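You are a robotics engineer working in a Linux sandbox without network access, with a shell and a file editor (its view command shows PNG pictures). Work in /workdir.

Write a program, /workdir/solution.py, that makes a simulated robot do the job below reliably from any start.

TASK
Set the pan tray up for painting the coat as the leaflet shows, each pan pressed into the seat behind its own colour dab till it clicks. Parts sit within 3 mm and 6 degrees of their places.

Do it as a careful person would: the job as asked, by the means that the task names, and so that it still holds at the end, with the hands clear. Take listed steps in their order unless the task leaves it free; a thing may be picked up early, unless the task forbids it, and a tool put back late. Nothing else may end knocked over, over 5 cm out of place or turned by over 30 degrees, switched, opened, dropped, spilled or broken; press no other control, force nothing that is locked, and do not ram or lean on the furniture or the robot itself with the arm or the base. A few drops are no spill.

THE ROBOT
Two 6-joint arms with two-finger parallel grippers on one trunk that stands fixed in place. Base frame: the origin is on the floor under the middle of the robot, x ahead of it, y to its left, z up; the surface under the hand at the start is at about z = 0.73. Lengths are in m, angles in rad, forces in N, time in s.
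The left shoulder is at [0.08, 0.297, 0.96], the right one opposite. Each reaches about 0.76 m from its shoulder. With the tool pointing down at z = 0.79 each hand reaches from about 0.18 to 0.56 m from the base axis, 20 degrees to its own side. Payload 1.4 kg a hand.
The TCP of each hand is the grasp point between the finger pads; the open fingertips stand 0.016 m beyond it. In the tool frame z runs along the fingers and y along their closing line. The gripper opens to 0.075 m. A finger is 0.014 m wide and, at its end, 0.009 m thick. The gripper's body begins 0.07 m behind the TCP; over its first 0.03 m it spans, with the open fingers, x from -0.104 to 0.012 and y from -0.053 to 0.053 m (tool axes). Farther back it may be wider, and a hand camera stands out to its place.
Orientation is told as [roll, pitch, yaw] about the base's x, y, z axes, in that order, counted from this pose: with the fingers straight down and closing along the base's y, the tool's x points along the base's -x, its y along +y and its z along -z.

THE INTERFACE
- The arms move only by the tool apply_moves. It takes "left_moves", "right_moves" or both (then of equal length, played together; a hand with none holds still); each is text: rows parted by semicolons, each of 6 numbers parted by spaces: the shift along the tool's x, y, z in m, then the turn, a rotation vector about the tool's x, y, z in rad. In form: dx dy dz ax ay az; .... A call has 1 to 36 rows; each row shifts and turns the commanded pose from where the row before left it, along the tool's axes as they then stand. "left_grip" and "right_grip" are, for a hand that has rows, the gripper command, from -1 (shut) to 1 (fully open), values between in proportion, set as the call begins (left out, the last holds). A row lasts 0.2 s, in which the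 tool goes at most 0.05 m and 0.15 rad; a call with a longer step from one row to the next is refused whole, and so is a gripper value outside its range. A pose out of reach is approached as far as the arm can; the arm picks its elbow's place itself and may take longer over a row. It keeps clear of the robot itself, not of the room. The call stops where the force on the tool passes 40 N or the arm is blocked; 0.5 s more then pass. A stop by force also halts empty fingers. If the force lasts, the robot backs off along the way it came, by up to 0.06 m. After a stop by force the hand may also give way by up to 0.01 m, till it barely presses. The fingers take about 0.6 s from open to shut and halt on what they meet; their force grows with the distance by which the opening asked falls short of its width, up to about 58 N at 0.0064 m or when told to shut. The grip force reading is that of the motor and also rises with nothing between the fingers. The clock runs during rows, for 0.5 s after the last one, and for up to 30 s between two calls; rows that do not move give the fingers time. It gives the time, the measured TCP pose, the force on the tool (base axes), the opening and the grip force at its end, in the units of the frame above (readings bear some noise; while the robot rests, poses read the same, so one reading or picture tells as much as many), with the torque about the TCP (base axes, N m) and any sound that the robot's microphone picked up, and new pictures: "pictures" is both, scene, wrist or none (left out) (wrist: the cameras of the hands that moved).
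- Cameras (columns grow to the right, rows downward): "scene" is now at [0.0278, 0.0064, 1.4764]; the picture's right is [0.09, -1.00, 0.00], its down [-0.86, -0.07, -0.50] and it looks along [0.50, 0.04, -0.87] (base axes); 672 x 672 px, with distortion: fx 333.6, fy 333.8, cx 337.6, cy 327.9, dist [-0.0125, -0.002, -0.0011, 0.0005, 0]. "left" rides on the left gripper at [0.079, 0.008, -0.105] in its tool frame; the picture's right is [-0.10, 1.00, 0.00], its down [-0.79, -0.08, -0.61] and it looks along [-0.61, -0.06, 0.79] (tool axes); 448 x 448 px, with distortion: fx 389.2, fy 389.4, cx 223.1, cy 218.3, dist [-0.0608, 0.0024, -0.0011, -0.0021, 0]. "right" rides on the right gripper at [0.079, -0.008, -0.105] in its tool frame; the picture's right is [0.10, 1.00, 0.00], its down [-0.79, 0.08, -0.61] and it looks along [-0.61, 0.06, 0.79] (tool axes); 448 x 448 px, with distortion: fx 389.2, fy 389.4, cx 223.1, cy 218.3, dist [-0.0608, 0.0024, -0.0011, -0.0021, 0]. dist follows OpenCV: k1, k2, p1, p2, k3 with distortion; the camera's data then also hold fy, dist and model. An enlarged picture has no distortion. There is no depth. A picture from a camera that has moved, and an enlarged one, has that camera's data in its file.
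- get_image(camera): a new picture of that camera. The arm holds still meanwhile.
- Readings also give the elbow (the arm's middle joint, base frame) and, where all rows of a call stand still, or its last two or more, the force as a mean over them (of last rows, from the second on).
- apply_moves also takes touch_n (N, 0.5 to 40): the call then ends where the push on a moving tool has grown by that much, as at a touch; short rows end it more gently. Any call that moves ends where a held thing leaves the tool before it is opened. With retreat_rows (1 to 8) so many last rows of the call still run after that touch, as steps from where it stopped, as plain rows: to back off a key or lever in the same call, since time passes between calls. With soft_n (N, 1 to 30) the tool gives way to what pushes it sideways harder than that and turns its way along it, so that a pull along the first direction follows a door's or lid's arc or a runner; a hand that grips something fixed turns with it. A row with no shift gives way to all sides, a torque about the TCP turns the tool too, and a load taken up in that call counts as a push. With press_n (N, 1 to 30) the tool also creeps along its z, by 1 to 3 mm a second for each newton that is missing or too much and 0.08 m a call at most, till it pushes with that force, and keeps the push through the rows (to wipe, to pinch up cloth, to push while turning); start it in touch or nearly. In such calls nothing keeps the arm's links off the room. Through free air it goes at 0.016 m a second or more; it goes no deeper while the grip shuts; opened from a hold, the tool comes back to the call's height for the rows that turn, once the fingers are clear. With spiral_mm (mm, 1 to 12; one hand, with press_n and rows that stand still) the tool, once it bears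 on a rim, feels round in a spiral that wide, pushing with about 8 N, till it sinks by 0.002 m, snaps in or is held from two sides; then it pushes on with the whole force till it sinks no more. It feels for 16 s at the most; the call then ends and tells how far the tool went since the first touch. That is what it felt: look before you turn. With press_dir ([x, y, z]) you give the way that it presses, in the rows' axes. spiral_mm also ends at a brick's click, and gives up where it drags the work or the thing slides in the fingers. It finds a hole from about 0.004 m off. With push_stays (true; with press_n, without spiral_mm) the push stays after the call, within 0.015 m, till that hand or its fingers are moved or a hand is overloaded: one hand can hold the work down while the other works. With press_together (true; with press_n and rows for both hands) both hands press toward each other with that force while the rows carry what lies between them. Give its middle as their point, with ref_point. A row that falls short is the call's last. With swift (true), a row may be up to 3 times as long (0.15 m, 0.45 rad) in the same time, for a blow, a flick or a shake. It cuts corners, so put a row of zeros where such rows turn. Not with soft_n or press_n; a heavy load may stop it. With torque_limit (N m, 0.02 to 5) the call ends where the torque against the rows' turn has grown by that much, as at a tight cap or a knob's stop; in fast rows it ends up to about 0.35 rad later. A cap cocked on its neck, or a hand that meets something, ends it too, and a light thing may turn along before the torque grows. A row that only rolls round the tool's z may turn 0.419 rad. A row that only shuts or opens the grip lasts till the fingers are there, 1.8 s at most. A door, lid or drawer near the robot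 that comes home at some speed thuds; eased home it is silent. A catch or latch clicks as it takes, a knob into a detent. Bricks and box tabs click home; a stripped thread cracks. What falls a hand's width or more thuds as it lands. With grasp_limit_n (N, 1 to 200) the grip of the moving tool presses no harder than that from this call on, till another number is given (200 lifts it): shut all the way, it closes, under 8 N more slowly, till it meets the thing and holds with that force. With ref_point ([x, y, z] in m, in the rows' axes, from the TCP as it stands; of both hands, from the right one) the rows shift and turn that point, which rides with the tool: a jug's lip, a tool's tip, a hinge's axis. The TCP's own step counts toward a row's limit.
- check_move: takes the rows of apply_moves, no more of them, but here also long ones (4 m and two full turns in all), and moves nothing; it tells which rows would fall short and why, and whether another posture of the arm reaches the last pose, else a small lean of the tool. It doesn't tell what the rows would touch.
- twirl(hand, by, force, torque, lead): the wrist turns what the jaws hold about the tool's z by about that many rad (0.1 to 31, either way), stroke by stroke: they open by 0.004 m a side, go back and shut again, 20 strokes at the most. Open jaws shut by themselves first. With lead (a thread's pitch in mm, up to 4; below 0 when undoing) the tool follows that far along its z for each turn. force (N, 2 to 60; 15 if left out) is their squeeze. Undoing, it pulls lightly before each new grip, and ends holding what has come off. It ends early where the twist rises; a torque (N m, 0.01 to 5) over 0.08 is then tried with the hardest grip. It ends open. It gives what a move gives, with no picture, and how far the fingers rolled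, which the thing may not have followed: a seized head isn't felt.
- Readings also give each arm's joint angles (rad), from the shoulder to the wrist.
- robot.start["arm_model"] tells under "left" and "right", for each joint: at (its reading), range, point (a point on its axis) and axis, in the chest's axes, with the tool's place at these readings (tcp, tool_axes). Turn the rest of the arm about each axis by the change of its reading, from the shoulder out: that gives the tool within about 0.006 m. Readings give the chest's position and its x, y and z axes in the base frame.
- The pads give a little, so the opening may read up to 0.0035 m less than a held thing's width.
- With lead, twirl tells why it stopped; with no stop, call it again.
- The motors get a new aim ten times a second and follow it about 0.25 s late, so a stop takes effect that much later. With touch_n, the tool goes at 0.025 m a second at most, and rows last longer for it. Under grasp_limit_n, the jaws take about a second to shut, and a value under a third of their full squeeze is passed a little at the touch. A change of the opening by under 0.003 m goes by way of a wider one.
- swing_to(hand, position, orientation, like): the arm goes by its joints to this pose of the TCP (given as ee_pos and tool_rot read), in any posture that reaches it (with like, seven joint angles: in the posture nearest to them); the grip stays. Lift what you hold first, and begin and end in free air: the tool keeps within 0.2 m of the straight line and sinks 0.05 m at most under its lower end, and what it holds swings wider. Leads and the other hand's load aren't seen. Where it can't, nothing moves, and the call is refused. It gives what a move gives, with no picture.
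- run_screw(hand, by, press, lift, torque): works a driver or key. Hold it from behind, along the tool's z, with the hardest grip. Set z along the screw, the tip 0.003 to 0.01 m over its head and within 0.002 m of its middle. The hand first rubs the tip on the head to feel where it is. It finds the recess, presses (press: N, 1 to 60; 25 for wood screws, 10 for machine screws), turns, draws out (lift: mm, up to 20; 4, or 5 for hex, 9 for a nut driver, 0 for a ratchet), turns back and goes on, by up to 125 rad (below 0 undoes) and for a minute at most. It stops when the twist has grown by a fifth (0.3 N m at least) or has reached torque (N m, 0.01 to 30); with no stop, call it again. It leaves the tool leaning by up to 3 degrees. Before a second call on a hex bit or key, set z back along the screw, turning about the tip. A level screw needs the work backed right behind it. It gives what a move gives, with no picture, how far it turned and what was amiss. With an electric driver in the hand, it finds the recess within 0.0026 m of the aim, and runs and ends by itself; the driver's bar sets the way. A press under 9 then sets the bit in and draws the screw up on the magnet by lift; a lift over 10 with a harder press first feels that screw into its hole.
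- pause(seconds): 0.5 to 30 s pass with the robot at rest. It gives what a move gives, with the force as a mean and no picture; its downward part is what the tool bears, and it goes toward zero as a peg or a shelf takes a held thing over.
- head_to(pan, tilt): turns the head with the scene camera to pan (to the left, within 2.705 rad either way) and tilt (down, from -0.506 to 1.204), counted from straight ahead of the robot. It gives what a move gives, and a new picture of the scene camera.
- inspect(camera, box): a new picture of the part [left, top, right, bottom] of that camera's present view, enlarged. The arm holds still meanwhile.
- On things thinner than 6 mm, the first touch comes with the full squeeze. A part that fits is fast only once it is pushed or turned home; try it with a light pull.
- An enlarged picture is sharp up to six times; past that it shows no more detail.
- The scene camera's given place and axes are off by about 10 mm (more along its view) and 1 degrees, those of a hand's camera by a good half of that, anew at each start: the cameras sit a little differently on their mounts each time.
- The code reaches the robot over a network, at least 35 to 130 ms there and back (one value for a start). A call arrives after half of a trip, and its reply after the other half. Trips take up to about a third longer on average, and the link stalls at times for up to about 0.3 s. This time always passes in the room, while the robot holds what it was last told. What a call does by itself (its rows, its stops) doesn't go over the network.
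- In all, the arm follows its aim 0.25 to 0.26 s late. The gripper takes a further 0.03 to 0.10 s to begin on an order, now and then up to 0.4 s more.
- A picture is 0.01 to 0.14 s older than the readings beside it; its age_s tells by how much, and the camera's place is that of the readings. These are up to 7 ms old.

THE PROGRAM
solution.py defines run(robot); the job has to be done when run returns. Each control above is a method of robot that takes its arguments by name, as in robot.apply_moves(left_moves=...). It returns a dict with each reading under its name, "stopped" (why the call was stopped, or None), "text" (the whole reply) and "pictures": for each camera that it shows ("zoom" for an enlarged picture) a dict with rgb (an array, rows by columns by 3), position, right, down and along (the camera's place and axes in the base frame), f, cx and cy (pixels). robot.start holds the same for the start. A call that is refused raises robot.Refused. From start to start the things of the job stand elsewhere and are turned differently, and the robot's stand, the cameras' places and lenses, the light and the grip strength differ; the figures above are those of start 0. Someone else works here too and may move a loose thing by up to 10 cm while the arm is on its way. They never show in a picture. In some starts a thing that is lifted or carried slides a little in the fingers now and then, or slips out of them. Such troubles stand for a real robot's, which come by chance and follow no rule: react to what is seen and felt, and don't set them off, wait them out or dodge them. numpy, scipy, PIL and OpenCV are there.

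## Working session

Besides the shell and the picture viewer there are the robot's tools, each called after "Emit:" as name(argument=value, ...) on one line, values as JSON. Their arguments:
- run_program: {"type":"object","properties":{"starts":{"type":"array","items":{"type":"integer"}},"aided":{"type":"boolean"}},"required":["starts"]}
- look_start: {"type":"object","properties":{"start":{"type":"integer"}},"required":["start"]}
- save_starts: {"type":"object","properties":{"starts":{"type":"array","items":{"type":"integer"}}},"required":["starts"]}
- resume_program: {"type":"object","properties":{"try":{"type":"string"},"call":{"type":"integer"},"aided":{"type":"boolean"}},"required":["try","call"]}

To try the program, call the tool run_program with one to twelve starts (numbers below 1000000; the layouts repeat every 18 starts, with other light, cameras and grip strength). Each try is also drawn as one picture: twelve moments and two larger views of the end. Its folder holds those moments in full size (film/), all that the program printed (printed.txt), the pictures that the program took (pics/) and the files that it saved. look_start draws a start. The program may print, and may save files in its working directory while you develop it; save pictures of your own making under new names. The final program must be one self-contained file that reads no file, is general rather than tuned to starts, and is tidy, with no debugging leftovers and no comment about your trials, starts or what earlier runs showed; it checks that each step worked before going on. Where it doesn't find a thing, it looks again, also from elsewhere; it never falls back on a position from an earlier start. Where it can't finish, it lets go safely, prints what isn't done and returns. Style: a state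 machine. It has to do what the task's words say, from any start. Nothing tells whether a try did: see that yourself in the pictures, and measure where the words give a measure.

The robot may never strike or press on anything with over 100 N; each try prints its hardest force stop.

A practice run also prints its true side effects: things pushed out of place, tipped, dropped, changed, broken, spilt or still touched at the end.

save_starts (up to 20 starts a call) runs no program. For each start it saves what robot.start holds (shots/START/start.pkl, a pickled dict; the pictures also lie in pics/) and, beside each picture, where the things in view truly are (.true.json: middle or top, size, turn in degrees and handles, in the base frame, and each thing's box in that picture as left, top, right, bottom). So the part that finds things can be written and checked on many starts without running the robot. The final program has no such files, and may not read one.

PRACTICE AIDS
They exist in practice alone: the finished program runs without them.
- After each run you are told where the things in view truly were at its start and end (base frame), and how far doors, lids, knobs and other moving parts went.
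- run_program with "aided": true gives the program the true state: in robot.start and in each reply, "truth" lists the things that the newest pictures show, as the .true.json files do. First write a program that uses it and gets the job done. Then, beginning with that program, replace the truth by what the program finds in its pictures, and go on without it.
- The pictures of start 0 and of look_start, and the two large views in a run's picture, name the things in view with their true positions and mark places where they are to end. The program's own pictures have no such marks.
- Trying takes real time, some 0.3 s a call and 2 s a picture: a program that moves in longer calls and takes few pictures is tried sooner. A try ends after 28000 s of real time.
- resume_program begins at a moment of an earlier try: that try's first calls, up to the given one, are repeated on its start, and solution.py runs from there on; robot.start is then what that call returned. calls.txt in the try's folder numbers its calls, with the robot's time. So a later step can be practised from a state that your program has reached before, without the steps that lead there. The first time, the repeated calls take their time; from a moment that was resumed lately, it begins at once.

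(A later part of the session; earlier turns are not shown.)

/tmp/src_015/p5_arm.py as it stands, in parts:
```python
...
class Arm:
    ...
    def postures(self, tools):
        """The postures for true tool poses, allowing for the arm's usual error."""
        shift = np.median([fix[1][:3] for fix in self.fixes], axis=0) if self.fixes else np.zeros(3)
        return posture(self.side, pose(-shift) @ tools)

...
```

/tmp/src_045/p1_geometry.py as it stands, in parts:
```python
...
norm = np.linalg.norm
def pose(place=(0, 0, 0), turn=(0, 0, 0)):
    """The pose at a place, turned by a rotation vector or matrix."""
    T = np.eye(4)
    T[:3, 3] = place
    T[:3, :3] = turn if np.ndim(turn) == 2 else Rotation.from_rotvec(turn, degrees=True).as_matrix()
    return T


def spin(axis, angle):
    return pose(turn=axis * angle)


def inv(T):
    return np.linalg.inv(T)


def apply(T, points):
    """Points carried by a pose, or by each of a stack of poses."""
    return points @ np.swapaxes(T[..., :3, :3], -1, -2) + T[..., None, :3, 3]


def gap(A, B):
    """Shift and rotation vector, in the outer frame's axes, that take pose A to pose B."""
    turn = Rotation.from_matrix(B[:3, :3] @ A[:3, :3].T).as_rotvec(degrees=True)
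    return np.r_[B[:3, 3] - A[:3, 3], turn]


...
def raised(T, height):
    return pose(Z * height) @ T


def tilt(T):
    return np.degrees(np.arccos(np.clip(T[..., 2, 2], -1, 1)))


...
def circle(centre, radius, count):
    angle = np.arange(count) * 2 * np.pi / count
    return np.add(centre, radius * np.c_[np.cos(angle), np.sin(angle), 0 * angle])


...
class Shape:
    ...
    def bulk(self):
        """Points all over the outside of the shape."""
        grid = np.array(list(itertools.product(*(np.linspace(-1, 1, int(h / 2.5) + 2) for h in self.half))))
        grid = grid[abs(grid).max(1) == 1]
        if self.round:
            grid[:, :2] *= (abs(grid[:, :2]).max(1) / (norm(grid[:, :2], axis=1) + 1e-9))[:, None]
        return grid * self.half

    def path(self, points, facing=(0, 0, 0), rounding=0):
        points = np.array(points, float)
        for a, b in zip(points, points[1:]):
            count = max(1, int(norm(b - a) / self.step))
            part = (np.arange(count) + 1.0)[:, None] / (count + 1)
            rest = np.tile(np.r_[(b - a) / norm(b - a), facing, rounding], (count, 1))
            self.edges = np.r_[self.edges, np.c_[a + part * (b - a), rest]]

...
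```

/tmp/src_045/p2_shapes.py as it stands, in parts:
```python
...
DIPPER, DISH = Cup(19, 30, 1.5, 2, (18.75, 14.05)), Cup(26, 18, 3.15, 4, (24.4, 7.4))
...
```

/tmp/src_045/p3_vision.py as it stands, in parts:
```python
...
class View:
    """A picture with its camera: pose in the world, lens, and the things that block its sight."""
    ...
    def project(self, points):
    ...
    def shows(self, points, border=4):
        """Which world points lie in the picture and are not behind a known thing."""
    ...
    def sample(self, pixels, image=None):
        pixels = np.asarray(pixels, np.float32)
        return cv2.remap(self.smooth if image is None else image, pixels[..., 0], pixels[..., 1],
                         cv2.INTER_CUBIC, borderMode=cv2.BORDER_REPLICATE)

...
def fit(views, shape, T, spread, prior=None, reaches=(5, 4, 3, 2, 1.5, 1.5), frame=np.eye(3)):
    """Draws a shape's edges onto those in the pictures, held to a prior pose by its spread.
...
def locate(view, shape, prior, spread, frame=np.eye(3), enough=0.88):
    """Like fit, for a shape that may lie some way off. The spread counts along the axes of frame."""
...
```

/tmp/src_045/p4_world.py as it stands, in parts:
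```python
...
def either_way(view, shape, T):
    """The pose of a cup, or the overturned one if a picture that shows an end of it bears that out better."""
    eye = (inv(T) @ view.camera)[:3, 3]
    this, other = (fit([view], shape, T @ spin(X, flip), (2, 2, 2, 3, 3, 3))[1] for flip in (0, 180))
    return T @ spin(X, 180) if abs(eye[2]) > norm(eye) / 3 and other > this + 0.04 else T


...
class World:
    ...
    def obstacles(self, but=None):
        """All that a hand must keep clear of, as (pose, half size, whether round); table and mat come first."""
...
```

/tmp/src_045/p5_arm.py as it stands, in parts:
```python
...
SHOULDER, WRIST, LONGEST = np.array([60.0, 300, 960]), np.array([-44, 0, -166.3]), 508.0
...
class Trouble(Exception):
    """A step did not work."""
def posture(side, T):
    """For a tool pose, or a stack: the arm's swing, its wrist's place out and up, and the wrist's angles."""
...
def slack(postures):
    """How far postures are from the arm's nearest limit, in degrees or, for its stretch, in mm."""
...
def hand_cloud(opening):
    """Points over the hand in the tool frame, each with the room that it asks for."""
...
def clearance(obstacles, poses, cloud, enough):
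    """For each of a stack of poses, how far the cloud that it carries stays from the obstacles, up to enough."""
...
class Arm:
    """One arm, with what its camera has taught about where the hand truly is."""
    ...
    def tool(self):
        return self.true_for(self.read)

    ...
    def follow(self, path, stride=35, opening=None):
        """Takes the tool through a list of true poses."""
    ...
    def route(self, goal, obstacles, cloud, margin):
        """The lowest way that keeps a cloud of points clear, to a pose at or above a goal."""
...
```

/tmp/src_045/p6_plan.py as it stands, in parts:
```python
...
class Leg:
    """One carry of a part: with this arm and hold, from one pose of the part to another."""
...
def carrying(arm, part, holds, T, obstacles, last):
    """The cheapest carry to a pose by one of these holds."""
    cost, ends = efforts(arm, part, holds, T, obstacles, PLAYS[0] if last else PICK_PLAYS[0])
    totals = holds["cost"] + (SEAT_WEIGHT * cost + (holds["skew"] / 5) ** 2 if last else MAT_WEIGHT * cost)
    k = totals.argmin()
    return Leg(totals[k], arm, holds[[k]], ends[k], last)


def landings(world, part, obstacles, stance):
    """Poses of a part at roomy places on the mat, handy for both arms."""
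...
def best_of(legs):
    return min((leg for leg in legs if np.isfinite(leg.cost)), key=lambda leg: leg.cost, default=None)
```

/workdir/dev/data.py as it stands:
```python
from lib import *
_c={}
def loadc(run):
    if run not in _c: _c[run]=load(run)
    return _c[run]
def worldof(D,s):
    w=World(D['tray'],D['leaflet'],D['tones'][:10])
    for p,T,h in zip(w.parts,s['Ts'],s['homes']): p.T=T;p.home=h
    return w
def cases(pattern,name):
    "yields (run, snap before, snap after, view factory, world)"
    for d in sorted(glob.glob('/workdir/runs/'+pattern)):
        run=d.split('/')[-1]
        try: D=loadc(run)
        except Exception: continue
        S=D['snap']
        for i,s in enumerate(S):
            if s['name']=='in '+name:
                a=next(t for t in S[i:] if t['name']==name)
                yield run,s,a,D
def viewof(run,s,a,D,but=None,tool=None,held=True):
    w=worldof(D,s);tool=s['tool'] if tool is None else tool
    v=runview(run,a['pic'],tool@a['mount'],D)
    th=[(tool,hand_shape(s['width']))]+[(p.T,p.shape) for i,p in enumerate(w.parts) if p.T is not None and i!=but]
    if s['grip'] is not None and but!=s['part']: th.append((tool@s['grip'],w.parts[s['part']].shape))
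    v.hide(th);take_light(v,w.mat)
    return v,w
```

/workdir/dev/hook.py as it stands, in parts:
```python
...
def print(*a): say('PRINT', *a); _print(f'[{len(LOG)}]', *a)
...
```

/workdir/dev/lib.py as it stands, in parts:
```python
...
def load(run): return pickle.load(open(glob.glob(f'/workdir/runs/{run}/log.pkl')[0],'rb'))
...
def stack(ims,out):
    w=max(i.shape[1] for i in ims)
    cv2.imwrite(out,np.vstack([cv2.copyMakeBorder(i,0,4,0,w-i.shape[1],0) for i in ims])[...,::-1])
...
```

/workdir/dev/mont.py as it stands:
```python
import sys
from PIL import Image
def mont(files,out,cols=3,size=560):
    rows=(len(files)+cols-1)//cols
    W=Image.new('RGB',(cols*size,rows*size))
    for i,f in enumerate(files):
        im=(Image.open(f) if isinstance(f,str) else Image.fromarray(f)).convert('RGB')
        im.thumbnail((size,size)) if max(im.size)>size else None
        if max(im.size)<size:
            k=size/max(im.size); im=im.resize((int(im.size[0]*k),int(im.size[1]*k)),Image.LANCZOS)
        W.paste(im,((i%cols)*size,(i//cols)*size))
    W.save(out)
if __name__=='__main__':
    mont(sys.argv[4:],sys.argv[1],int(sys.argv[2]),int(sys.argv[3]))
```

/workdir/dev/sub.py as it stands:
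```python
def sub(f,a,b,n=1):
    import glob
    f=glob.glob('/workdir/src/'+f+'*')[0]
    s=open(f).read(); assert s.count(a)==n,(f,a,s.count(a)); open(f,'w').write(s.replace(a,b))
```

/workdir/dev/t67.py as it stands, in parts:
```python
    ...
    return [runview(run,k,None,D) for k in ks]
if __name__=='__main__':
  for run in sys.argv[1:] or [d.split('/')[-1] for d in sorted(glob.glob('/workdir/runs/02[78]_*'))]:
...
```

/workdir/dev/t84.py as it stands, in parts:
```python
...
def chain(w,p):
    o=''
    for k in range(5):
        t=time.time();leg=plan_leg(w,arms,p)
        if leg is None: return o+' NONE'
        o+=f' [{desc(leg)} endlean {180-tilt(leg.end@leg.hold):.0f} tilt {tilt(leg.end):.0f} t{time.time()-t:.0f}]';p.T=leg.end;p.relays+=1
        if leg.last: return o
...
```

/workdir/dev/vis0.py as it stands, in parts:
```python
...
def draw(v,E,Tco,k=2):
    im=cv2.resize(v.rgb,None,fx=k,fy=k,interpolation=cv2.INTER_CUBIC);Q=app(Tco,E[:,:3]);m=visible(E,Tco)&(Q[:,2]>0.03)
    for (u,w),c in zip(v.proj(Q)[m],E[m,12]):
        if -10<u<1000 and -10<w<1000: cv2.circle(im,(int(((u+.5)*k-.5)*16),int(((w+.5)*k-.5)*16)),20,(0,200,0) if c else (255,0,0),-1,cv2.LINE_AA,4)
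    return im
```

```bash
cd /workdir/dev; cat > t90.py <<'EOF'
from data import *
import pickle
out=[]
for run,s,a,D in itertools.chain(cases('03[3-9]_*','spot'),cases('04[0-6]_*','spot')):
    i=s['part']
    if i not in (10,11,12) or a['Ts'][i] is None: continue
    T=a['Ts'][i]
    v,w=viewof(run,s,a,D,but=i,tool=a['tool'])
    eye=(inv(T)@v.camera)[:3,3]
    if abs(eye[2])<norm(eye)/3: continue
    u=v.project(T[:3,3]).astype(int)
    out.append(dict(run=run,call=a['pic'],i=i,T=T,view=v,mouth=eye[2]>0))
    _c.clear()
print(len(out),sum(not o['mouth'] for o in out))
for o in out: o['view'].blocks=[(T,types.SimpleNamespace(solids=sh.solids)) for T,sh in o['view'].blocks] if (types:=__import__('types')) else 0; o['view'].smooth=None; o['view'].covered=None;o['view'].open=None
pickle.dump([{**o,'view':vars(o['view'])} for o in out],open('/tmp/cups.pkl','wb'))
print([(o['run'],o['call'],o['i'],round(tilt(o['T']))) for o in out if not o['mouth']])
EOF
OMP_NUM_THREADS=1 timeout 550 python3 t90.py
```

```text
Traceback (most recent call last):
  File "/workdir/dev/t90.py", line 13, in <module>
    _c.clear()
    ^^
NameError: name '_c' is not defined
```

```bash
cd /workdir/dev; sed -i '/_c.clear()/d' t90.py; OMP_NUM_THREADS=1 timeout 550 python3 t90.py; ls -la /tmp/cups.pkl
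```

```text
347 8
[('042_start151', 57, 11, 90), ('042_start151', 62, 11, 90), ('043_start134', 89, 10, 179), ('043_start134', 93, 10, 179), ('043_start151', 61, 11, 90), ('043_start151', 65, 11, 90), ('043_start151', 81, 11, 90), ('043_start151', 85, 11, 90)]
-rw-r--r-- 1 agent agent 211408156 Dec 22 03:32 /tmp/cups.pkl
```

```bash
cd /workdir/dev; cat > t91.py <<'EOF'
from data import *
import pickle,types
def cups():
    out=pickle.load(open('/tmp/cups.pkl','rb'))
    for o in out:
        v=View.__new__(View); vars(v).update(o['view']); v.smooth=cv2.GaussianBlur(v.rgb.astype(np.float32),(0,0),0.6); o['view']=v; o['shape']=DISH if o['i']==12 else DIPPER
    return out
def filepic(f):
    p=json.load(open(f+'.json')); p['rgb']=cv2.imread(f+'.png')[...,::-1].copy(); return View(p)
def extra():
    out=[]
    for n,P,R,mouth in [(n,(209,-164,750),spin(Y,-20),True) for n in ('408_left','412_left','443_left','447_left','477_left','479_left','517_right','521_right','524_right')]+[(os.path.basename(f)[:-4],(407,-119,753),spin(Y,180),False) for f in sorted(glob.glob('/workdir/runs/045_start175/pics/*_right.png')) if int(os.path.basename(f)[:3])>589]:
        v=filepic('/workdir/runs/045_start175/pics/'+n); T=pose(P)@R
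        if not v.shows(apply(T,DIPPER.bulk()),20).all() or (inv(v.camera)@T)[2,3]<50: continue
        T,sup,_=locate(v,DIPPER,T,(12,12,8,5,5,5))
        if sup>0.5: out.append(dict(run='175',call=n,i=11,T=T,view=v,mouth=mouth,shape=DIPPER))
    return out
import os
def crop(o,items=()):
    v=o['view']; u=v.project(o['T'][:3,3]); r=v.focal[0]*o['shape'].half[0]*1.6/norm(o['T'][:3,3]-v.camera[:3,3])
    return cv2.resize(draw(v,items,3,crop=(*u,r)),(200,200))
if __name__=='__main__':
    C=cups(); E=extra(); ims=[]
    for o in C+E:
        o['s']=[fit([o['view']],o['shape'],o['T']@spin(X,f),(2,2,2,3,3,3))[1] for f in (0,180)]
    for lab,m in (('dip mouth',[o for o in C if o['mouth'] and o['i']<12]),('dish mouth',[o for o in C if o['i']==12])):
        d=np.array([o['s'][0]-o['s'][1] for o in m]); print(lab,len(m),np.percentile(d,[0,2,10,50,90,100]))
    for o in [o for o in C if not o['mouth']]+E:
        print(o['run'],o['call'],o['mouth'],np.round(o['s'],2)); im=crop(o); cv2.putText(im,str(o['call']),(3,15),0,.5,(255,255,0),1); ims.append(im)
    while len(ims)%8: ims.append(ims[0]*0)
    stack([np.hstack(ims[k:k+8]) for k in range(0,len(ims),8)],'/tmp/v.jpg')
EOF
OMP_NUM_THREADS=1 timeout 550 python3 t91.py
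```

```text
Traceback (most recent call last):
  File "/workdir/dev/t91.py", line 23, in <module>
    C=cups(); E=extra(); ims=[]
                ~~~~~^^
  File "/workdir/dev/t91.py", line 14, in extra
    if not v.shows(apply(T,DIPPER.bulk()),20).all() or (inv(v.camera)@T)[2,3]<50: continue
           ~~~~~~~^^^^^^^^^^^^^^^^^^^^^^^^^^^
  File "/workdir/src/p3_vision.py", line 53, in shows
    pixels = self.project(points)
  File "/workdir/src/p3_vision.py", line 34, in project
    if self.lens.any():
       ^^^^^^^^^^^^^
AttributeError: 'list' object has no attribute 'any'
```

View /tmp/v.jpg

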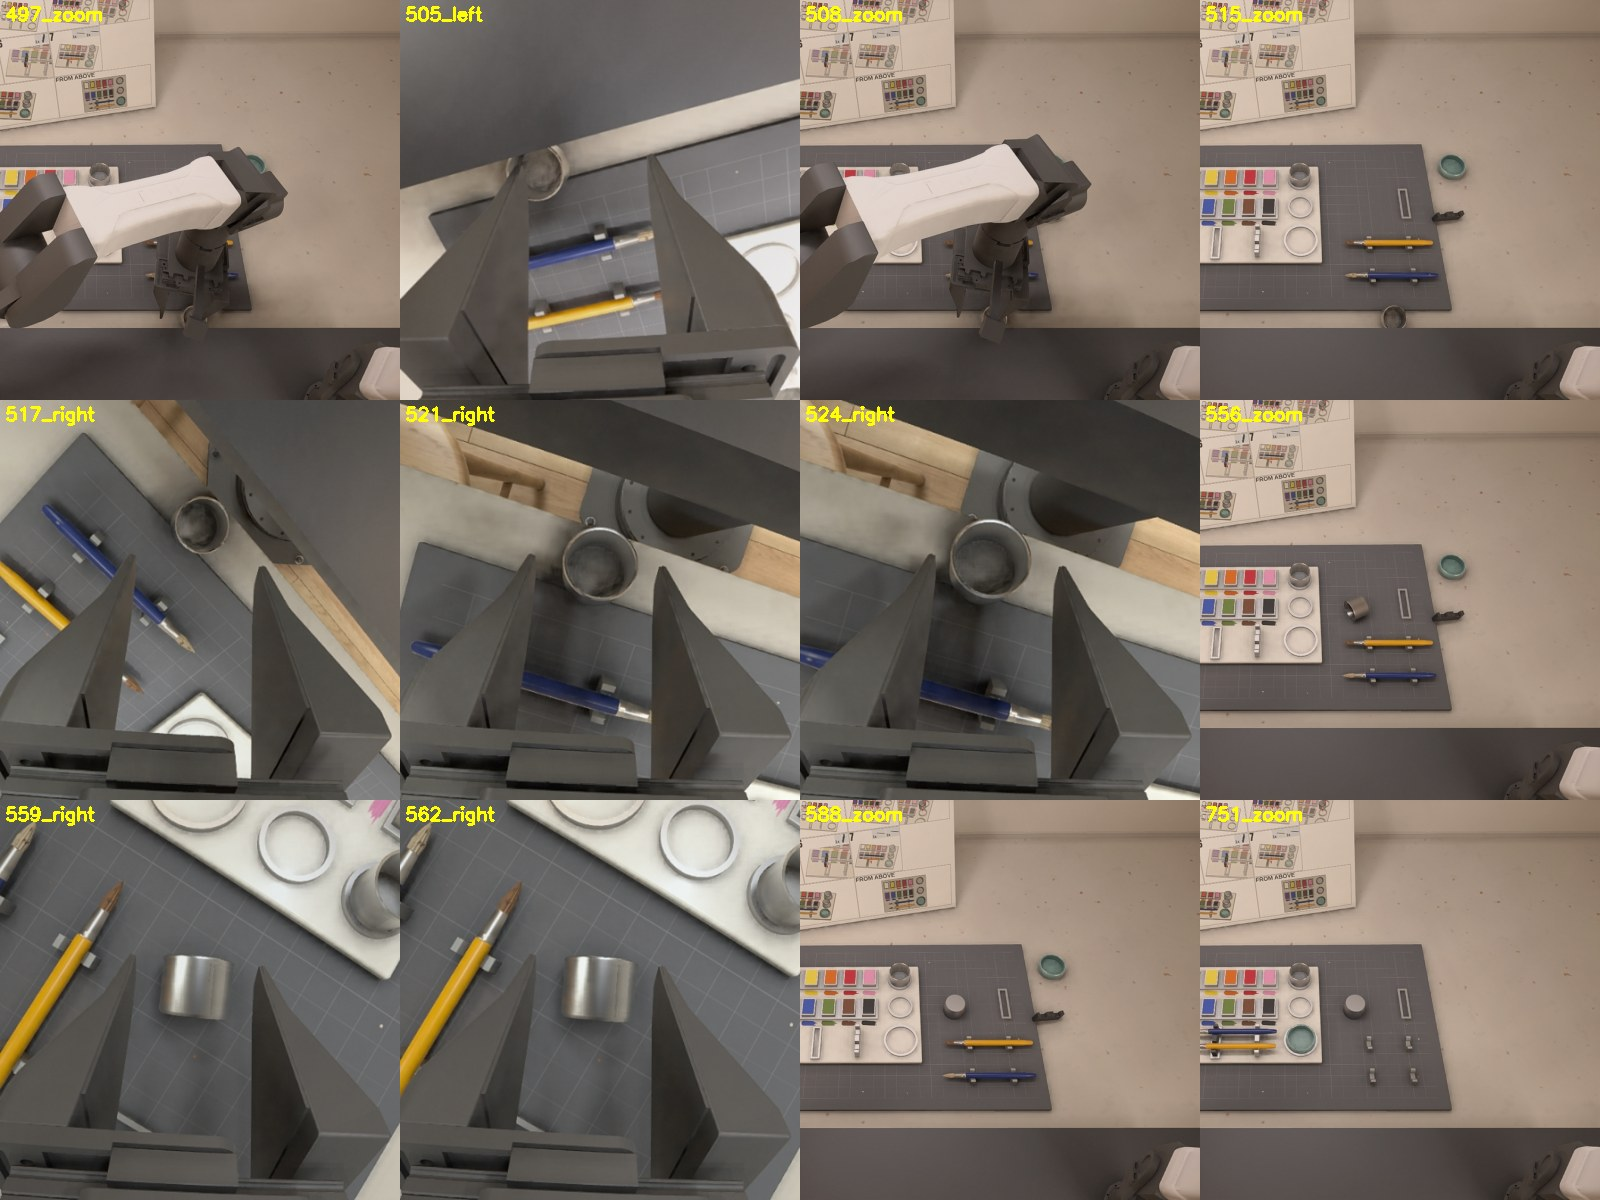

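```bash
cd /workdir/dev; sed -i "s/p=json.load(open(f+'.json'));/p={k:np.array(x) if isinstance(x,list) else x for k,x in json.load(open(f+'.json')).items()};/" t91.py; OMP_NUM_THREADS=1 timeout 550 python3 t91.py
```

```text
dip mouth 246 [-0.18 -0.12 -0.01  0.07  0.16  0.25]
dish mouth 93 [-0.14 -0.13 -0.05  0.06  0.11  0.16]
042_start151 57 False [0.66 0.54]
042_start151 62 False [0.62 0.51]
043_start134 89 False [0.84 0.58]
043_start134 93 False [0.8  0.64]
043_start151 61 False [0.66 0.51]
043_start151 65 False [0.61 0.64]
043_start151 81 False [0.75 0.66]
043_start151 85 False [0.68 0.6 ]
175 408_left True [0.8  0.92]
175 412_left True [0.76 0.76]
175 443_left True [0.71 0.7 ]
175 447_left True [0.68 0.68]
175 477_left True [0.77 0.89]
175 479_left True [0.74 0.73]
175 517_right True [0.83 0.81]
175 521_right True [0.8  0.72]
175 524_right True [0.82 0.69]
175 590_right False [0.86 0.69]
175 591_right False [0.87 0.69]
175 707_right False [0.77 0.71]
```

View /tmp/v.jpg

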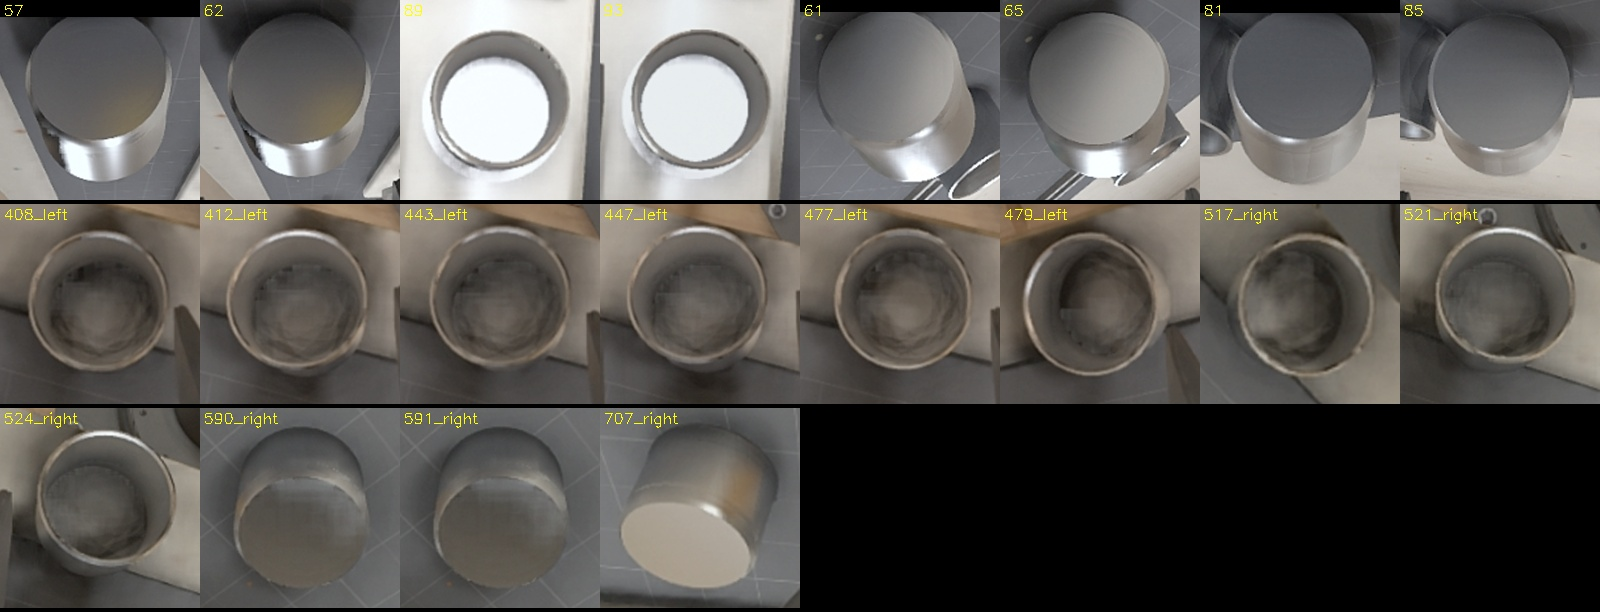

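```bash
cd /workdir/dev; cat > t92.py <<'EOF'
from t91 import *
def rough(view,shape,T,share=0.84):
    eye=(inv(T)@view.camera)[:3,3]
    end=Z*np.sign(eye[2])*shape.half[2]
    radii=np.arange(4,share*shape.half[0],1.0)
    spokes=apply(T,np.array([circle(end,r,36) for r in radii]).reshape(-1,3))
    ok=view.shows(spokes).reshape(len(radii),36).all(0)
    L=np.log(view.sample(view.project(spokes).reshape(len(radii),36,2)).mean(2).clip(4))
    bend=abs(L[2:]+L[:-2]-2*L[1:-1]).max(0)
    step=abs(L[1:]-L[:-1]).max(0)
    return np.percentile(bend[ok],70) if ok.any() else np.nan,np.percentile(step[ok],70) if ok.any() else np.nan
if __name__=='__main__':
    C=cups(); E=extra()
    for o in C:
        if o['run']=='043_start134' and not o['mouth']: o['mouth']=True
    A=C+E
    np.set_printoptions(precision=3)
    for o in A:
        o['r']=rough(o['view'],o['shape'],o['T'])
        o['rf']=rough(o['view'],o['shape'],fit([o['view']],o['shape'],o['T']@spin(X,180),(2,2,2,3,3,3))[0])
    for key in ('r','rf'):
      for lab,m in (('dip mouth',[o for o in A if o['mouth'] and o['i']<12]),('dish mouth',[o for o in A if o['i']==12]),('bottom',[o for o in A if not o['mouth']])):
        d=np.array([o[key] for o in m]); print(key,lab,len(m),np.nanpercentile(d,[0,2,10,50,90,100],axis=0).T)
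    low=sorted([o for o in A if o['mouth'] and o['i']<12],key=lambda o:o['r'][1])[:8]+sorted([o for o in A if o['i']==12],key=lambda o:o['r'][1])[:8]
    ims=[crop(o) for o in low]
    stack([np.hstack(ims[k:k+8]) for k in range(0,len(ims),8)],'/tmp/v.jpg')
EOF
OMP_NUM_THREADS=1 timeout 550 python3 t92.py
```

```text
r dip mouth 257 [[0.008 0.035 0.058 0.101 0.355 1.25 ]
 [0.007 0.036 0.075 0.126 0.333 1.186]]
r dish mouth 93 [[0.054 0.075 0.094 0.149 0.26  0.35 ]
 [0.078 0.088 0.122 0.167 0.239 0.444]]
r bottom 9 [[0.012 0.015 0.025 0.036 0.054 0.065]
 [0.009 0.013 0.027 0.045 0.066 0.072]]
rf dip mouth 257 [[0.008 0.032 0.057 0.101 0.356 1.331]
 [0.007 0.04  0.07  0.127 0.338 1.146]]
rf dish mouth 93 [[0.058 0.074 0.099 0.153 0.279 0.392]
 [0.089 0.107 0.128 0.173 0.244 0.404]]
rf bottom 9 [[0.01  0.013 0.025 0.036 0.065 0.075]
 [0.009 0.012 0.025 0.04  0.071 0.071]]
```

View /tmp/v.jpg

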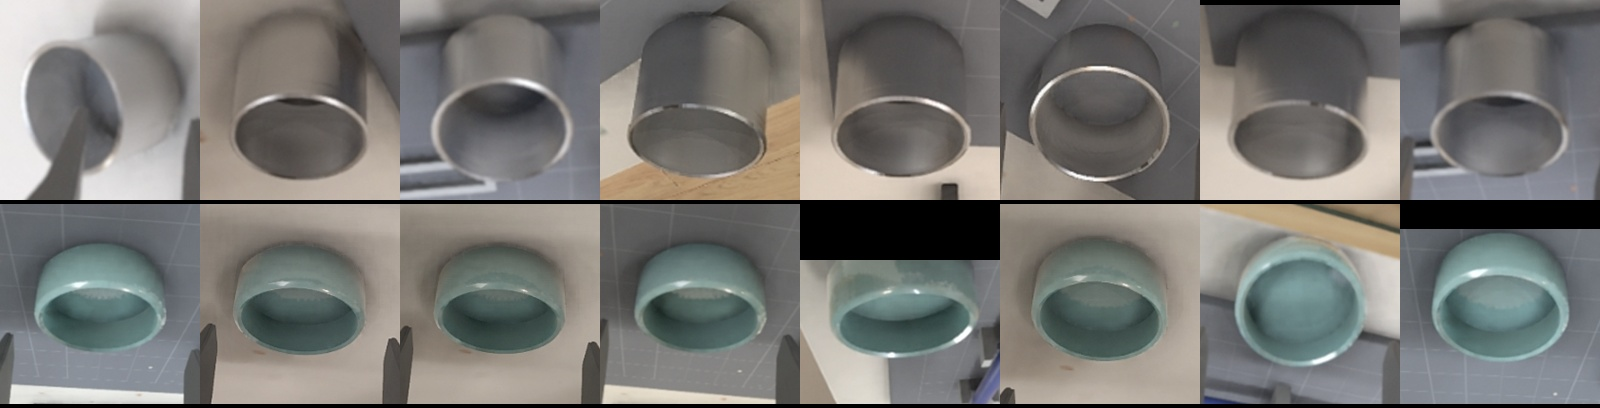

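```bash
cd /workdir/dev; cat > t93.py <<'EOF'
from t91 import *
def cues(view,shape,T):
    eye=(inv(T)@view.camera)[:3,3]
    end=Z*np.sign(eye[2])*shape.half[2]
    radii=shape.half[0]+np.arange(-15,3.6,0.5)
    spokes=apply(T,np.array([circle(end,r,36) for r in radii]).reshape(-1,3))
    ok=view.shows(spokes).reshape(len(radii),36).all(0)
    if ok.sum()<6: return np.nan,np.nan
    L=np.log(view.sample(view.project(spokes).reshape(len(radii),36,2)).mean(2).clip(4))[:,ok]
    inside=L[:25]
    step=abs(inside[2:]-inside[:-2]).max(0)
    lip=L[24:]
    ridge=(lip[3:-3]-np.maximum(lip[:-6],lip[6:])).max(0)
    return np.percentile(step,70),np.percentile(ridge,30)
if __name__=='__main__':
    C=cups(); E=extra()
    for o in C:
        if o['run']=='043_start134' and not o['mouth']: o['mouth']=True
    A=C+E
    np.set_printoptions(precision=3)
    for o in A:
        o['r']=cues(o['view'],o['shape'],o['T'])
        o['rf']=cues(o['view'],o['shape'],fit([o['view']],o['shape'],o['T']@spin(X,180),(2,2,2,3,3,3))[0])
    for key in ('r','rf'):
      for lab,m in (('dip mouth',[o for o in A if o['mouth'] and o['i']<12]),('dish mouth',[o for o in A if o['i']==12]),('bottom',[o for o in A if not o['mouth']])):
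        d=np.array([o[key] for o in m]); d=np.c_[d,d.sum(1)]; print(key,lab,len(m),np.isnan(d[:,0]).sum(),'\n',np.nanpercentile(d,[0,2,10,50,90,100],axis=0).T)
EOF
OMP_NUM_THREADS=1 timeout 550 python3 t93.py
```

```text
r dip mouth 257 3 
 [[ 0.008  0.041  0.088  0.137  0.374  1.348]
 [-0.053 -0.036 -0.009  0.023  0.558  0.721]
 [-0.013  0.026  0.09   0.223  0.803  1.338]]
r dish mouth 93 0 
 [[ 0.09   0.142  0.304  0.428  0.532  0.606]
 [-0.045 -0.031 -0.004  0.035  0.068  0.174]
 [ 0.118  0.134  0.328  0.472  0.582  0.718]]
r bottom 9 0 
 [[ 0.01   0.014  0.027  0.047  0.083  0.088]
 [-0.057 -0.056 -0.05  -0.002  0.039  0.058]
 [-0.013 -0.01  -0.001  0.043  0.116  0.122]]
rf dip mouth 257 3 
 [[ 0.008  0.041  0.084  0.154  0.369  1.309]
 [-0.064 -0.031 -0.012  0.024  0.559  0.723]
 [-0.02   0.035  0.082  0.224  0.8    1.285]]
rf dish mouth 93 0 
 [[ 0.14   0.19   0.346  0.467  0.623  0.79 ]
 [-0.068 -0.044 -0.005  0.033  0.071  0.103]
 [ 0.141  0.192  0.337  0.52   0.671  0.87 ]]
rf bottom 9 0 
 [[ 0.01   0.013  0.027  0.044  0.087  0.088]
 [-0.04  -0.038 -0.032 -0.006  0.046  0.06 ]
 [ 0.002  0.002  0.003  0.043  0.126  0.128]]
```

```bash
cd /workdir/dev; cat > t94.py <<'EOF'
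from t93 import *
C=cups(); E=extra()
for o in C:
    if o['run']=='043_start134' and not o['mouth']: o['mouth']=True
A=C+E
np.set_printoptions(precision=3)
for o in A:
    v,sh=o['view'],o['shape']
    o['f']=[]
    for belief in (o['T'],fit([v],sh,o['T']@spin(X,180),(2,2,2,3,3,3))[0]):
        eye=(inv(belief)@v.camera)[:3,3]
        M=belief if eye[2]>0 else belief@spin(X,180)
        d=fit([v],sh,M,(2,2,2,3,3,3))[1]-fit([v],sh,M@spin(X,180),(2,2,2,3,3,3))[1]
        o['f'].append((d,cues(v,sh,belief)[0]))
for lab,m in (('dip mouth',[o for o in A if o['mouth'] and o['i']<12]),('dish mouth',[o for o in A if o['i']==12]),('bottom',[o for o in A if not o['mouth']])):
    f=np.array([o['f'] for o in m]).reshape(-1,2)
    for k in (1,1.5,2,3):
        print(lab,k,np.nanpercentile(f[:,0]+k*f[:,1],[0,1,2,5,10,50,90,100]))
print(np.array([o['f'] for o in A if not o['mouth']]).reshape(-1,4))
print(np.array([o['f'] for o in A if o['run'] in ('175','043_start134') and o['mouth'] and o['i']<12]).reshape(-1,4))
EOF
OMP_NUM_THREADS=1 timeout 550 python3 t94.py
```

```text
dip mouth 1 [-0.127 -0.082 -0.006  0.058  0.104  0.239  0.41   1.395]
dip mouth 1.5 [-0.111 -0.038  0.02   0.1    0.153  0.313  0.554  2.069]
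dip mouth 2 [-0.095  0.002  0.043  0.139  0.196  0.389  0.71   2.744]
dip mouth 3 [-0.063  0.02   0.08   0.222  0.3    0.534  1.075  4.092]
dish mouth 1 [0.136 0.148 0.169 0.229 0.279 0.501 0.647 0.845]
dish mouth 1.5 [0.182 0.247 0.274 0.329 0.417 0.716 0.939 1.239]
dish mouth 2 [0.227 0.337 0.364 0.455 0.588 0.93  1.228 1.634]
dish mouth 3 [0.317 0.479 0.527 0.664 0.921 1.382 1.825 2.424]
bottom 1 [-0.099 -0.099 -0.098 -0.097 -0.097 -0.067  0.004  0.08 ]
bottom 1.5 [-0.08  -0.079 -0.078 -0.075 -0.065 -0.045  0.028  0.105]
bottom 2 [-0.064 -0.061 -0.059 -0.051 -0.043 -0.017  0.052  0.129]
bottom 3 [-0.033 -0.032 -0.032 -0.03  -0.027  0.022  0.099  0.178]
[[-0.126  0.031 -0.097  0.032]
 [-0.117  0.044 -0.107  0.041]
 [-0.149  0.05  -0.13   0.046]
 [ 0.031  0.049 -0.029  0.044]
 [-0.085  0.038 -0.1    0.032]
 [-0.083  0.047 -0.05   0.049]
 [-0.167  0.082 -0.174  0.086]
 [-0.185  0.088 -0.184  0.088]
 [-0.061  0.01  -0.054  0.01 ]]
[[ 0.105  0.416  0.101  0.408]
 [ 0.147  0.444  0.152  0.43 ]
 [ 0.068  0.219  0.068  0.237]
 [ 0.087  0.248  0.093  0.273]
 [-0.252  0.932 -0.248  0.916]
 [-0.162  1.047 -0.104  1.02 ]
 [-0.04   0.04  -0.034  0.041]
 [-0.011  0.027 -0.02   0.029]
 [-0.003  0.027 -0.003  0.031]
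 [-0.149  0.033 -0.159  0.032]
 [ 0.083  0.262  0.061  0.257]
 [ 0.084  0.28   0.085  0.285]
 [ 0.193  0.178  0.195  0.186]
 [ 0.235  0.176  0.207  0.172]
 [-0.115  0.357 -0.171  0.397]
 [ 0.006  0.275 -0.006  0.277]
 [ 0.013  0.256  0.031  0.281]
 [-0.002  0.22  -0.033  0.235]
 [-0.111  0.346 -0.157  0.317]
 [ 0.01   0.378  0.003  0.469]
 [ 0.017  0.439  0.031  0.433]
 [ 0.079  0.224  0.064  0.223]
 [ 0.123  0.292  0.129  0.292]]
```

```bash
cd /workdir/dev; cat > t95.py <<'EOF'
from t91 import *
import pickle
D=load('046_start175'); s=[s for s in D['snap'] if s['name']=='choose' and s['part']==11][0]
w=worldof(D,s)
start=pickle.load(open(sorted(glob.glob('/workdir/shots/*/start.pkl'))[0],'rb'))
arm=Arm('left',start,None)
BODY=w.obstacles()[-3:]
np.set_printoptions(precision=0)
for n,up in (('479_left',0),('479_left',31),('505_left',0),('458_left',31)):
    v=filepic('/workdir/runs/045_start175/pics/'+n)
    arm.read=raised(v.told@inv(arm.mount),up); arm.width=52
    cl=hand_cloud(52)
    print(n,up,'tcp',arm.read[:3,3],'lean %.0f'%(180-tilt(arm.read)),'body',clearance(BODY,arm.read[None],cl,60),'slack %.1f'%slack(posture(1,arm.read)))
    try: P=np.array(arm.route(arm.rest,w.obstacles(),cl,18))
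    except Trouble as e: print(e); continue
    print('  tcp',P[:4,:3,3].round(0).tolist(),'\n  body',clearance(BODY,P,cl,60)[:14],'\n  slack',slack(posture(1,P))[:14])
EOF
OMP_NUM_THREADS=1 timeout 550 python3 t95.py
```

```text
479_left 0 tcp [ 213. -164.  815.] lean 17 body [22.] slack -1.1
  tcp [[212.0, -163.0, 815.0], [237.0, -144.0, 821.0], [260.0, -122.0, 827.0], [280.0, -99.0, 832.0]] 
  body [21. 47. 60. 60. 60. 60. 60. 60. 60. 60. 60. 60. 60. 60.] 
  slack [-0.  7. 15. 17. 19. 20. 21. 22. 23. 23. 23. 24. 24. 24.]
479_left 31 tcp [ 213. -164.  846.] lean 17 body [22.] slack -6.7
  tcp [[209.0, -158.0, 846.0], [237.0, -144.0, 851.0], [260.0, -122.0, 856.0], [280.0, -99.0, 860.0]] 
  body [19. 47. 60. 60. 60. 60. 60. 60. 60. 60. 60. 60. 60. 60.] 
  slack [-0.  1.  9. 12. 14. 15. 16. 17. 18. 19. 19. 20. 20. 20.]
505_left 0 tcp [ 191. -118.  864.] lean 15 body [7.] slack -0.1
  tcp [[191.0, -118.0, 880.0], [215.0, -99.0, 880.0], [238.0, -78.0, 880.0], [258.0, -57.0, 880.0]] 
  body [22. 35. 55. 60. 60. 60. 60. 60. 60. 60. 60. 60. 60. 60.] 
  slack [-4.  0.  3.  6.  8. 10. 11. 12. 13. 14. 14. 15. 15. 16.]
458_left 31 tcp [ 224. -161.  823.] lean 37 body [27.] slack 10.1
  tcp [[224.0, -161.0, 823.0], [245.0, -140.0, 829.0], [264.0, -119.0, 834.0], [282.0, -97.0, 839.0]] 
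  body [27. 48. 60. 60. 60. 60. 60. 60. 60. 60. 60. 60. 60. 60.] 
  slack [10. 15. 17. 19. 20. 21. 22. 22. 23. 23. 23. 23. 23. 23.]
```

```bash
cd /workdir/dev; python3 - <<'EOF'
from sub import sub
sub('p5','''def slack(postures):
    """How far postures are from the arm's nearest limit, in degrees or, for its stretch, in mm."""
    swing, out, up, pitch, yaw, roll = np.moveaxis(postures, -1, 0)
    stretch = np.hypot(out, up)
    bend = np.arccos(((stretch ** 2 - 264 ** 2 - 252.2 ** 2) / (2 * 264 * 252.2)).clip(-1, 1))
    shoulder = np.arctan2(out, up) - np.arctan2(252.2 * np.sin(bend), 264 + 252.2 * np.cos(bend))
    elbow = bend + 0.24
    left = [1.9 - abs(swing), 1.5 + shoulder, 3.0 - elbow, 1.53 - abs(pitch - shoulder - elbow),
            1.53 - abs(yaw), 2.05 - abs(roll)]
    return np.minimum(np.degrees(np.min(left, axis=0)), LONGEST - stretch)
''','''def bends(out, up):
    """The angles of the shoulder and the elbow that put the wrist at this place."""
    bend = np.arccos(((out ** 2 + up ** 2 - 264 ** 2 - 252.2 ** 2) / (2 * 264 * 252.2)).clip(-1, 1))
    return np.arctan2(out, up) - np.arctan2(252.2 * np.sin(bend), 264 + 252.2 * np.cos(bend)), bend + 0.24


def slack(postures):
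    """How far postures are from the arm's nearest limit, in degrees or, for its stretch, in mm."""
    swing, out, up, pitch, yaw, roll = np.moveaxis(postures, -1, 0)
    shoulder, elbow = bends(out, up)
    left = [1.9 - abs(swing), 1.5 + shoulder, 3.0 - elbow, 1.53 - abs(pitch - shoulder - elbow),
            1.53 - abs(yaw), 2.05 - abs(roll)]
    return np.minimum(np.degrees(np.min(left, axis=0)), LONGEST - np.hypot(out, up))
''')
sub('p5','''        """Takes the tool through a list of true poses."""
''','''        """Takes the tool through a list of true poses, and tells whether the arm could reach them all."""
''')
sub('p5','''{self.reply['stopped']}")
            opening = None
''','''{self.reply['stopped']}")
            if "out of reach" in self.reply["text"]:
                return False
            opening = None
        return True
''')
sub('p5','''np.sqrt(LONGEST ** 2 - postures[:, 2] ** 2))
''','''np.sqrt(LONGEST ** 2 - postures[:, 2] ** 2))
            postures[:, 3] = np.minimum(postures[:, 3], sum(bends(postures[:, 1], postures[:, 2])) + 1.5)
''')
sub('p5','''        return path + list(lower[1:clear][-1:])
''','''        return path + list(lower[1:clear][-1:])

    def travel(self, goal, obstacles, cloud, margin, opening=None):
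        """Takes a route. Where the arm falls short on the way, it steps toward free space and takes a new one."""
        for _ in range(3):
            path = self.route(goal, obstacles, cloud, margin)
            if self.follow(path, opening=opening) or norm(gap(self.tool, path[-1])[:3]) < 35:
                return
            self.follow([pose((np.clip(350 - self.tool[0, 3], -30, 30), 0, 8)) @ self.tool])
        raise Trouble(f"the {self.name} arm does not get through")
''')
sub('p7','''arm.follow(arm.route(arm.rest, self.world.obstacles(), hand_cloud(arm.width), 18))''','''arm.travel(arm.rest, self.world.obstacles(), hand_cloud(arm.width), 18)''')
sub('p7','''arm.follow(arm.route(goal, self.world.obstacles(), cloud, margin), opening=opening)''','''arm.travel(goal, self.world.obstacles(), cloud, margin, opening)''')
sub('p6','''    legs = [carrying(leg.arm, part, hold, T, obstacles, False) for T in landings(world, part, obstacles, pose())]
    return best_of(legs) or Leg(0, leg.arm, hold, leg.start, False)
''','''    spots = landings(world, part, obstacles, pose())
    for height in (0, 3, 6):                # a finger may reach the mat before the part does
        if best := best_of([carrying(leg.arm, part, hold, raised(T, height), obstacles, False) for T in spots]):
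            return best
    return Leg(0, leg.arm, hold, leg.start, False)
''')
sub('p4','''    """The pose of a cup, or the overturned one if a picture that shows an end of it bears that out better."""
    eye = (inv(T) @ view.camera)[:3, 3]
    this, other = (fit([view], shape, T @ spin(X, flip), (2, 2, 2, 3, 3, 3))[1] for flip in (0, 180))
    return T @ spin(X, 180) if abs(eye[2]) > norm(eye) / 3 and other > this + 0.04 else T
''','''    """The pose of a cup, or the overturned one, by the end that a picture shows: its bottom is a smooth disc."""
    eye = (inv(T) @ view.camera)[:3, 3]
    if abs(eye[2]) < norm(eye) / 3:
        return T
    facing = np.sign(eye[2])
    mouth, bottom = (T @ spin(X, 90 - 90 * way) for way in (facing, -facing))
    rings = np.array([circle(Z * shape.half[2], shape.half[0] - inset, 36) for inset in np.arange(3, 15.5, 0.5)])
    light = np.log(view.sample(view.project(apply(mouth, rings.reshape(-1, 3))).reshape(-1, 36, 2)).mean(2).clip(4))
    roughness = np.percentile(abs(light[2:] - light[:-2]).max(0), 70)
    hollow, shut = (fit([view], shape, S, (2, 2, 2, 3, 3, 3))[1] for S in (mouth, bottom))
    return mouth if hollow - shut + 2 * roughness > 0.09 - 0.04 * facing else bottom
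''')
EOF
cat > t96.py <<'EOF'
from t91 import *
C=cups(); E=extra()
for o in C:
    if o['run']=='043_start134' and not o['mouth']: o['mouth']=True
import collections
n=collections.Counter()
for o in C+E:
    v,sh=o['view'],o['shape']
    for belief in (o['T'],fit([v],sh,o['T']@spin(X,180),(2,2,2,3,3,3))[0]):
        was=(inv(belief)@v.camera)[2,3]>0
        now=(inv(either_way(v,sh,belief))@v.camera)[2,3]>0
        n[('dish' if sh is DISH else 'dip','mouth' if o['mouth'] else 'bottom','believed right' if was==o['mouth'] else 'believed wrong','OK' if now==o['mouth'] else 'BAD')]+=1
for k in sorted(n): print(k,n[k])
EOF
OMP_NUM_THREADS=1 python3 t96.py; OMP_NUM_THREADS=1 python3 t95.py; grep -rn "out of reach" ../runs/046_start175/*.txt | head -2; python3 - <<'EOF'
import pickle
from lib import *
D=load('046_start175'); print(D['log'][221][2]['text'][-500:])
EOF
```

```text
('dip', 'bottom', 'believed right', 'OK') 9
('dip', 'bottom', 'believed wrong', 'BAD') 1
('dip', 'bottom', 'believed wrong', 'OK') 8
('dip', 'mouth', 'believed right', 'BAD') 5
('dip', 'mouth', 'believed right', 'OK') 252
('dip', 'mouth', 'believed wrong', 'BAD') 12
('dip', 'mouth', 'believed wrong', 'OK') 245
('dish', 'mouth', 'believed right', 'OK') 93
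('dish', 'mouth', 'believed wrong', 'OK') 93
479_left 0 tcp [ 213. -164.  815.] lean 17 body [22.] slack -1.1
  tcp [[212.0, -163.0, 815.0], [237.0, -144.0, 821.0], [260.0, -122.0, 827.0], [280.0, -99.0, 832.0]] 
  body [21. 47. 60. 60. 60. 60. 60. 60. 60. 60. 60. 60. 60. 60.] 
  slack [-0.  7. 15. 17. 19. 20. 21. 22. 23. 23. 23. 24. 24. 24.]
479_left 31 tcp [ 213. -164.  846.] lean 17 body [22.] slack -6.7
  tcp [[209.0, -158.0, 846.0], [237.0, -144.0, 851.0], [260.0, -122.0, 856.0], [280.0, -99.0, 860.0]] 
  body [19. 47. 60. 60. 60. 60. 60. 60. 60. 60. 60. 60. 60. 60.] 
  slack [-0.  1.  9. 12. 14. 15. 16. 17. 18. 19. 19. 20. 20. 20.]
505_left 0 tcp [ 191. -118.  864.] lean 15 body [7.] slack -0.1
  tcp [[201.0, -138.0, 874.0], [218.0, -104.0, 878.0], [238.0, -78.0, 880.0], [258.0, -57.0, 880.0]] 
  body [23. 37. 55. 60. 60. 60. 60. 60. 60. 60. 60. 60. 60. 60.] 
  slack [ 2.  2.  3.  6.  8. 10. 11. 12. 13. 14. 14. 15. 15. 16.]
458_left 31 tcp [ 224. -161.  823.] lean 37 body [27.] slack 10.1
  tcp [[224.0, -161.0, 823.0], [245.0, -140.0, 829.0], [264.0, -119.0, 834.0], [282.0, -97.0, 839.0]] 
  body [27. 48. 60. 60. 60. 60. 60. 60. 60. 60. 60. 60. 60. 60.] 
  slack [10. 15. 17. 19. 20. 21. 22. 22. 23. 23. 23. 23. 23. 23.]
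ee_pos: [0.2101, -0.4367, 0.9849]
right_tool_rot: [0.012, 0.009, 0.019]
right_contact_force: [0.7, -0.2, 1.0]
right_ft_torque: [-0.02, -0.01, 0.0]
right_width: 0.0749
right_finger_force: 0.0
right_joint angles: [-0.614, -0.12, 0.0, 1.922, 1.356, 1.566, -0.632]
right_elbow: [0.051, -0.2942, 1.2204]
left joints allow a turn about the tool's z of: [2.443, -1.745]
chest position: [0.0001, -0.0001, 0.9602]
chest axes: [[1.0, 0.0, 0.0], [0.0, 1.0, 0.0], [0.0, 0.0, 1.0]]
head pan, tilt: [-0.002, 1.051]
```

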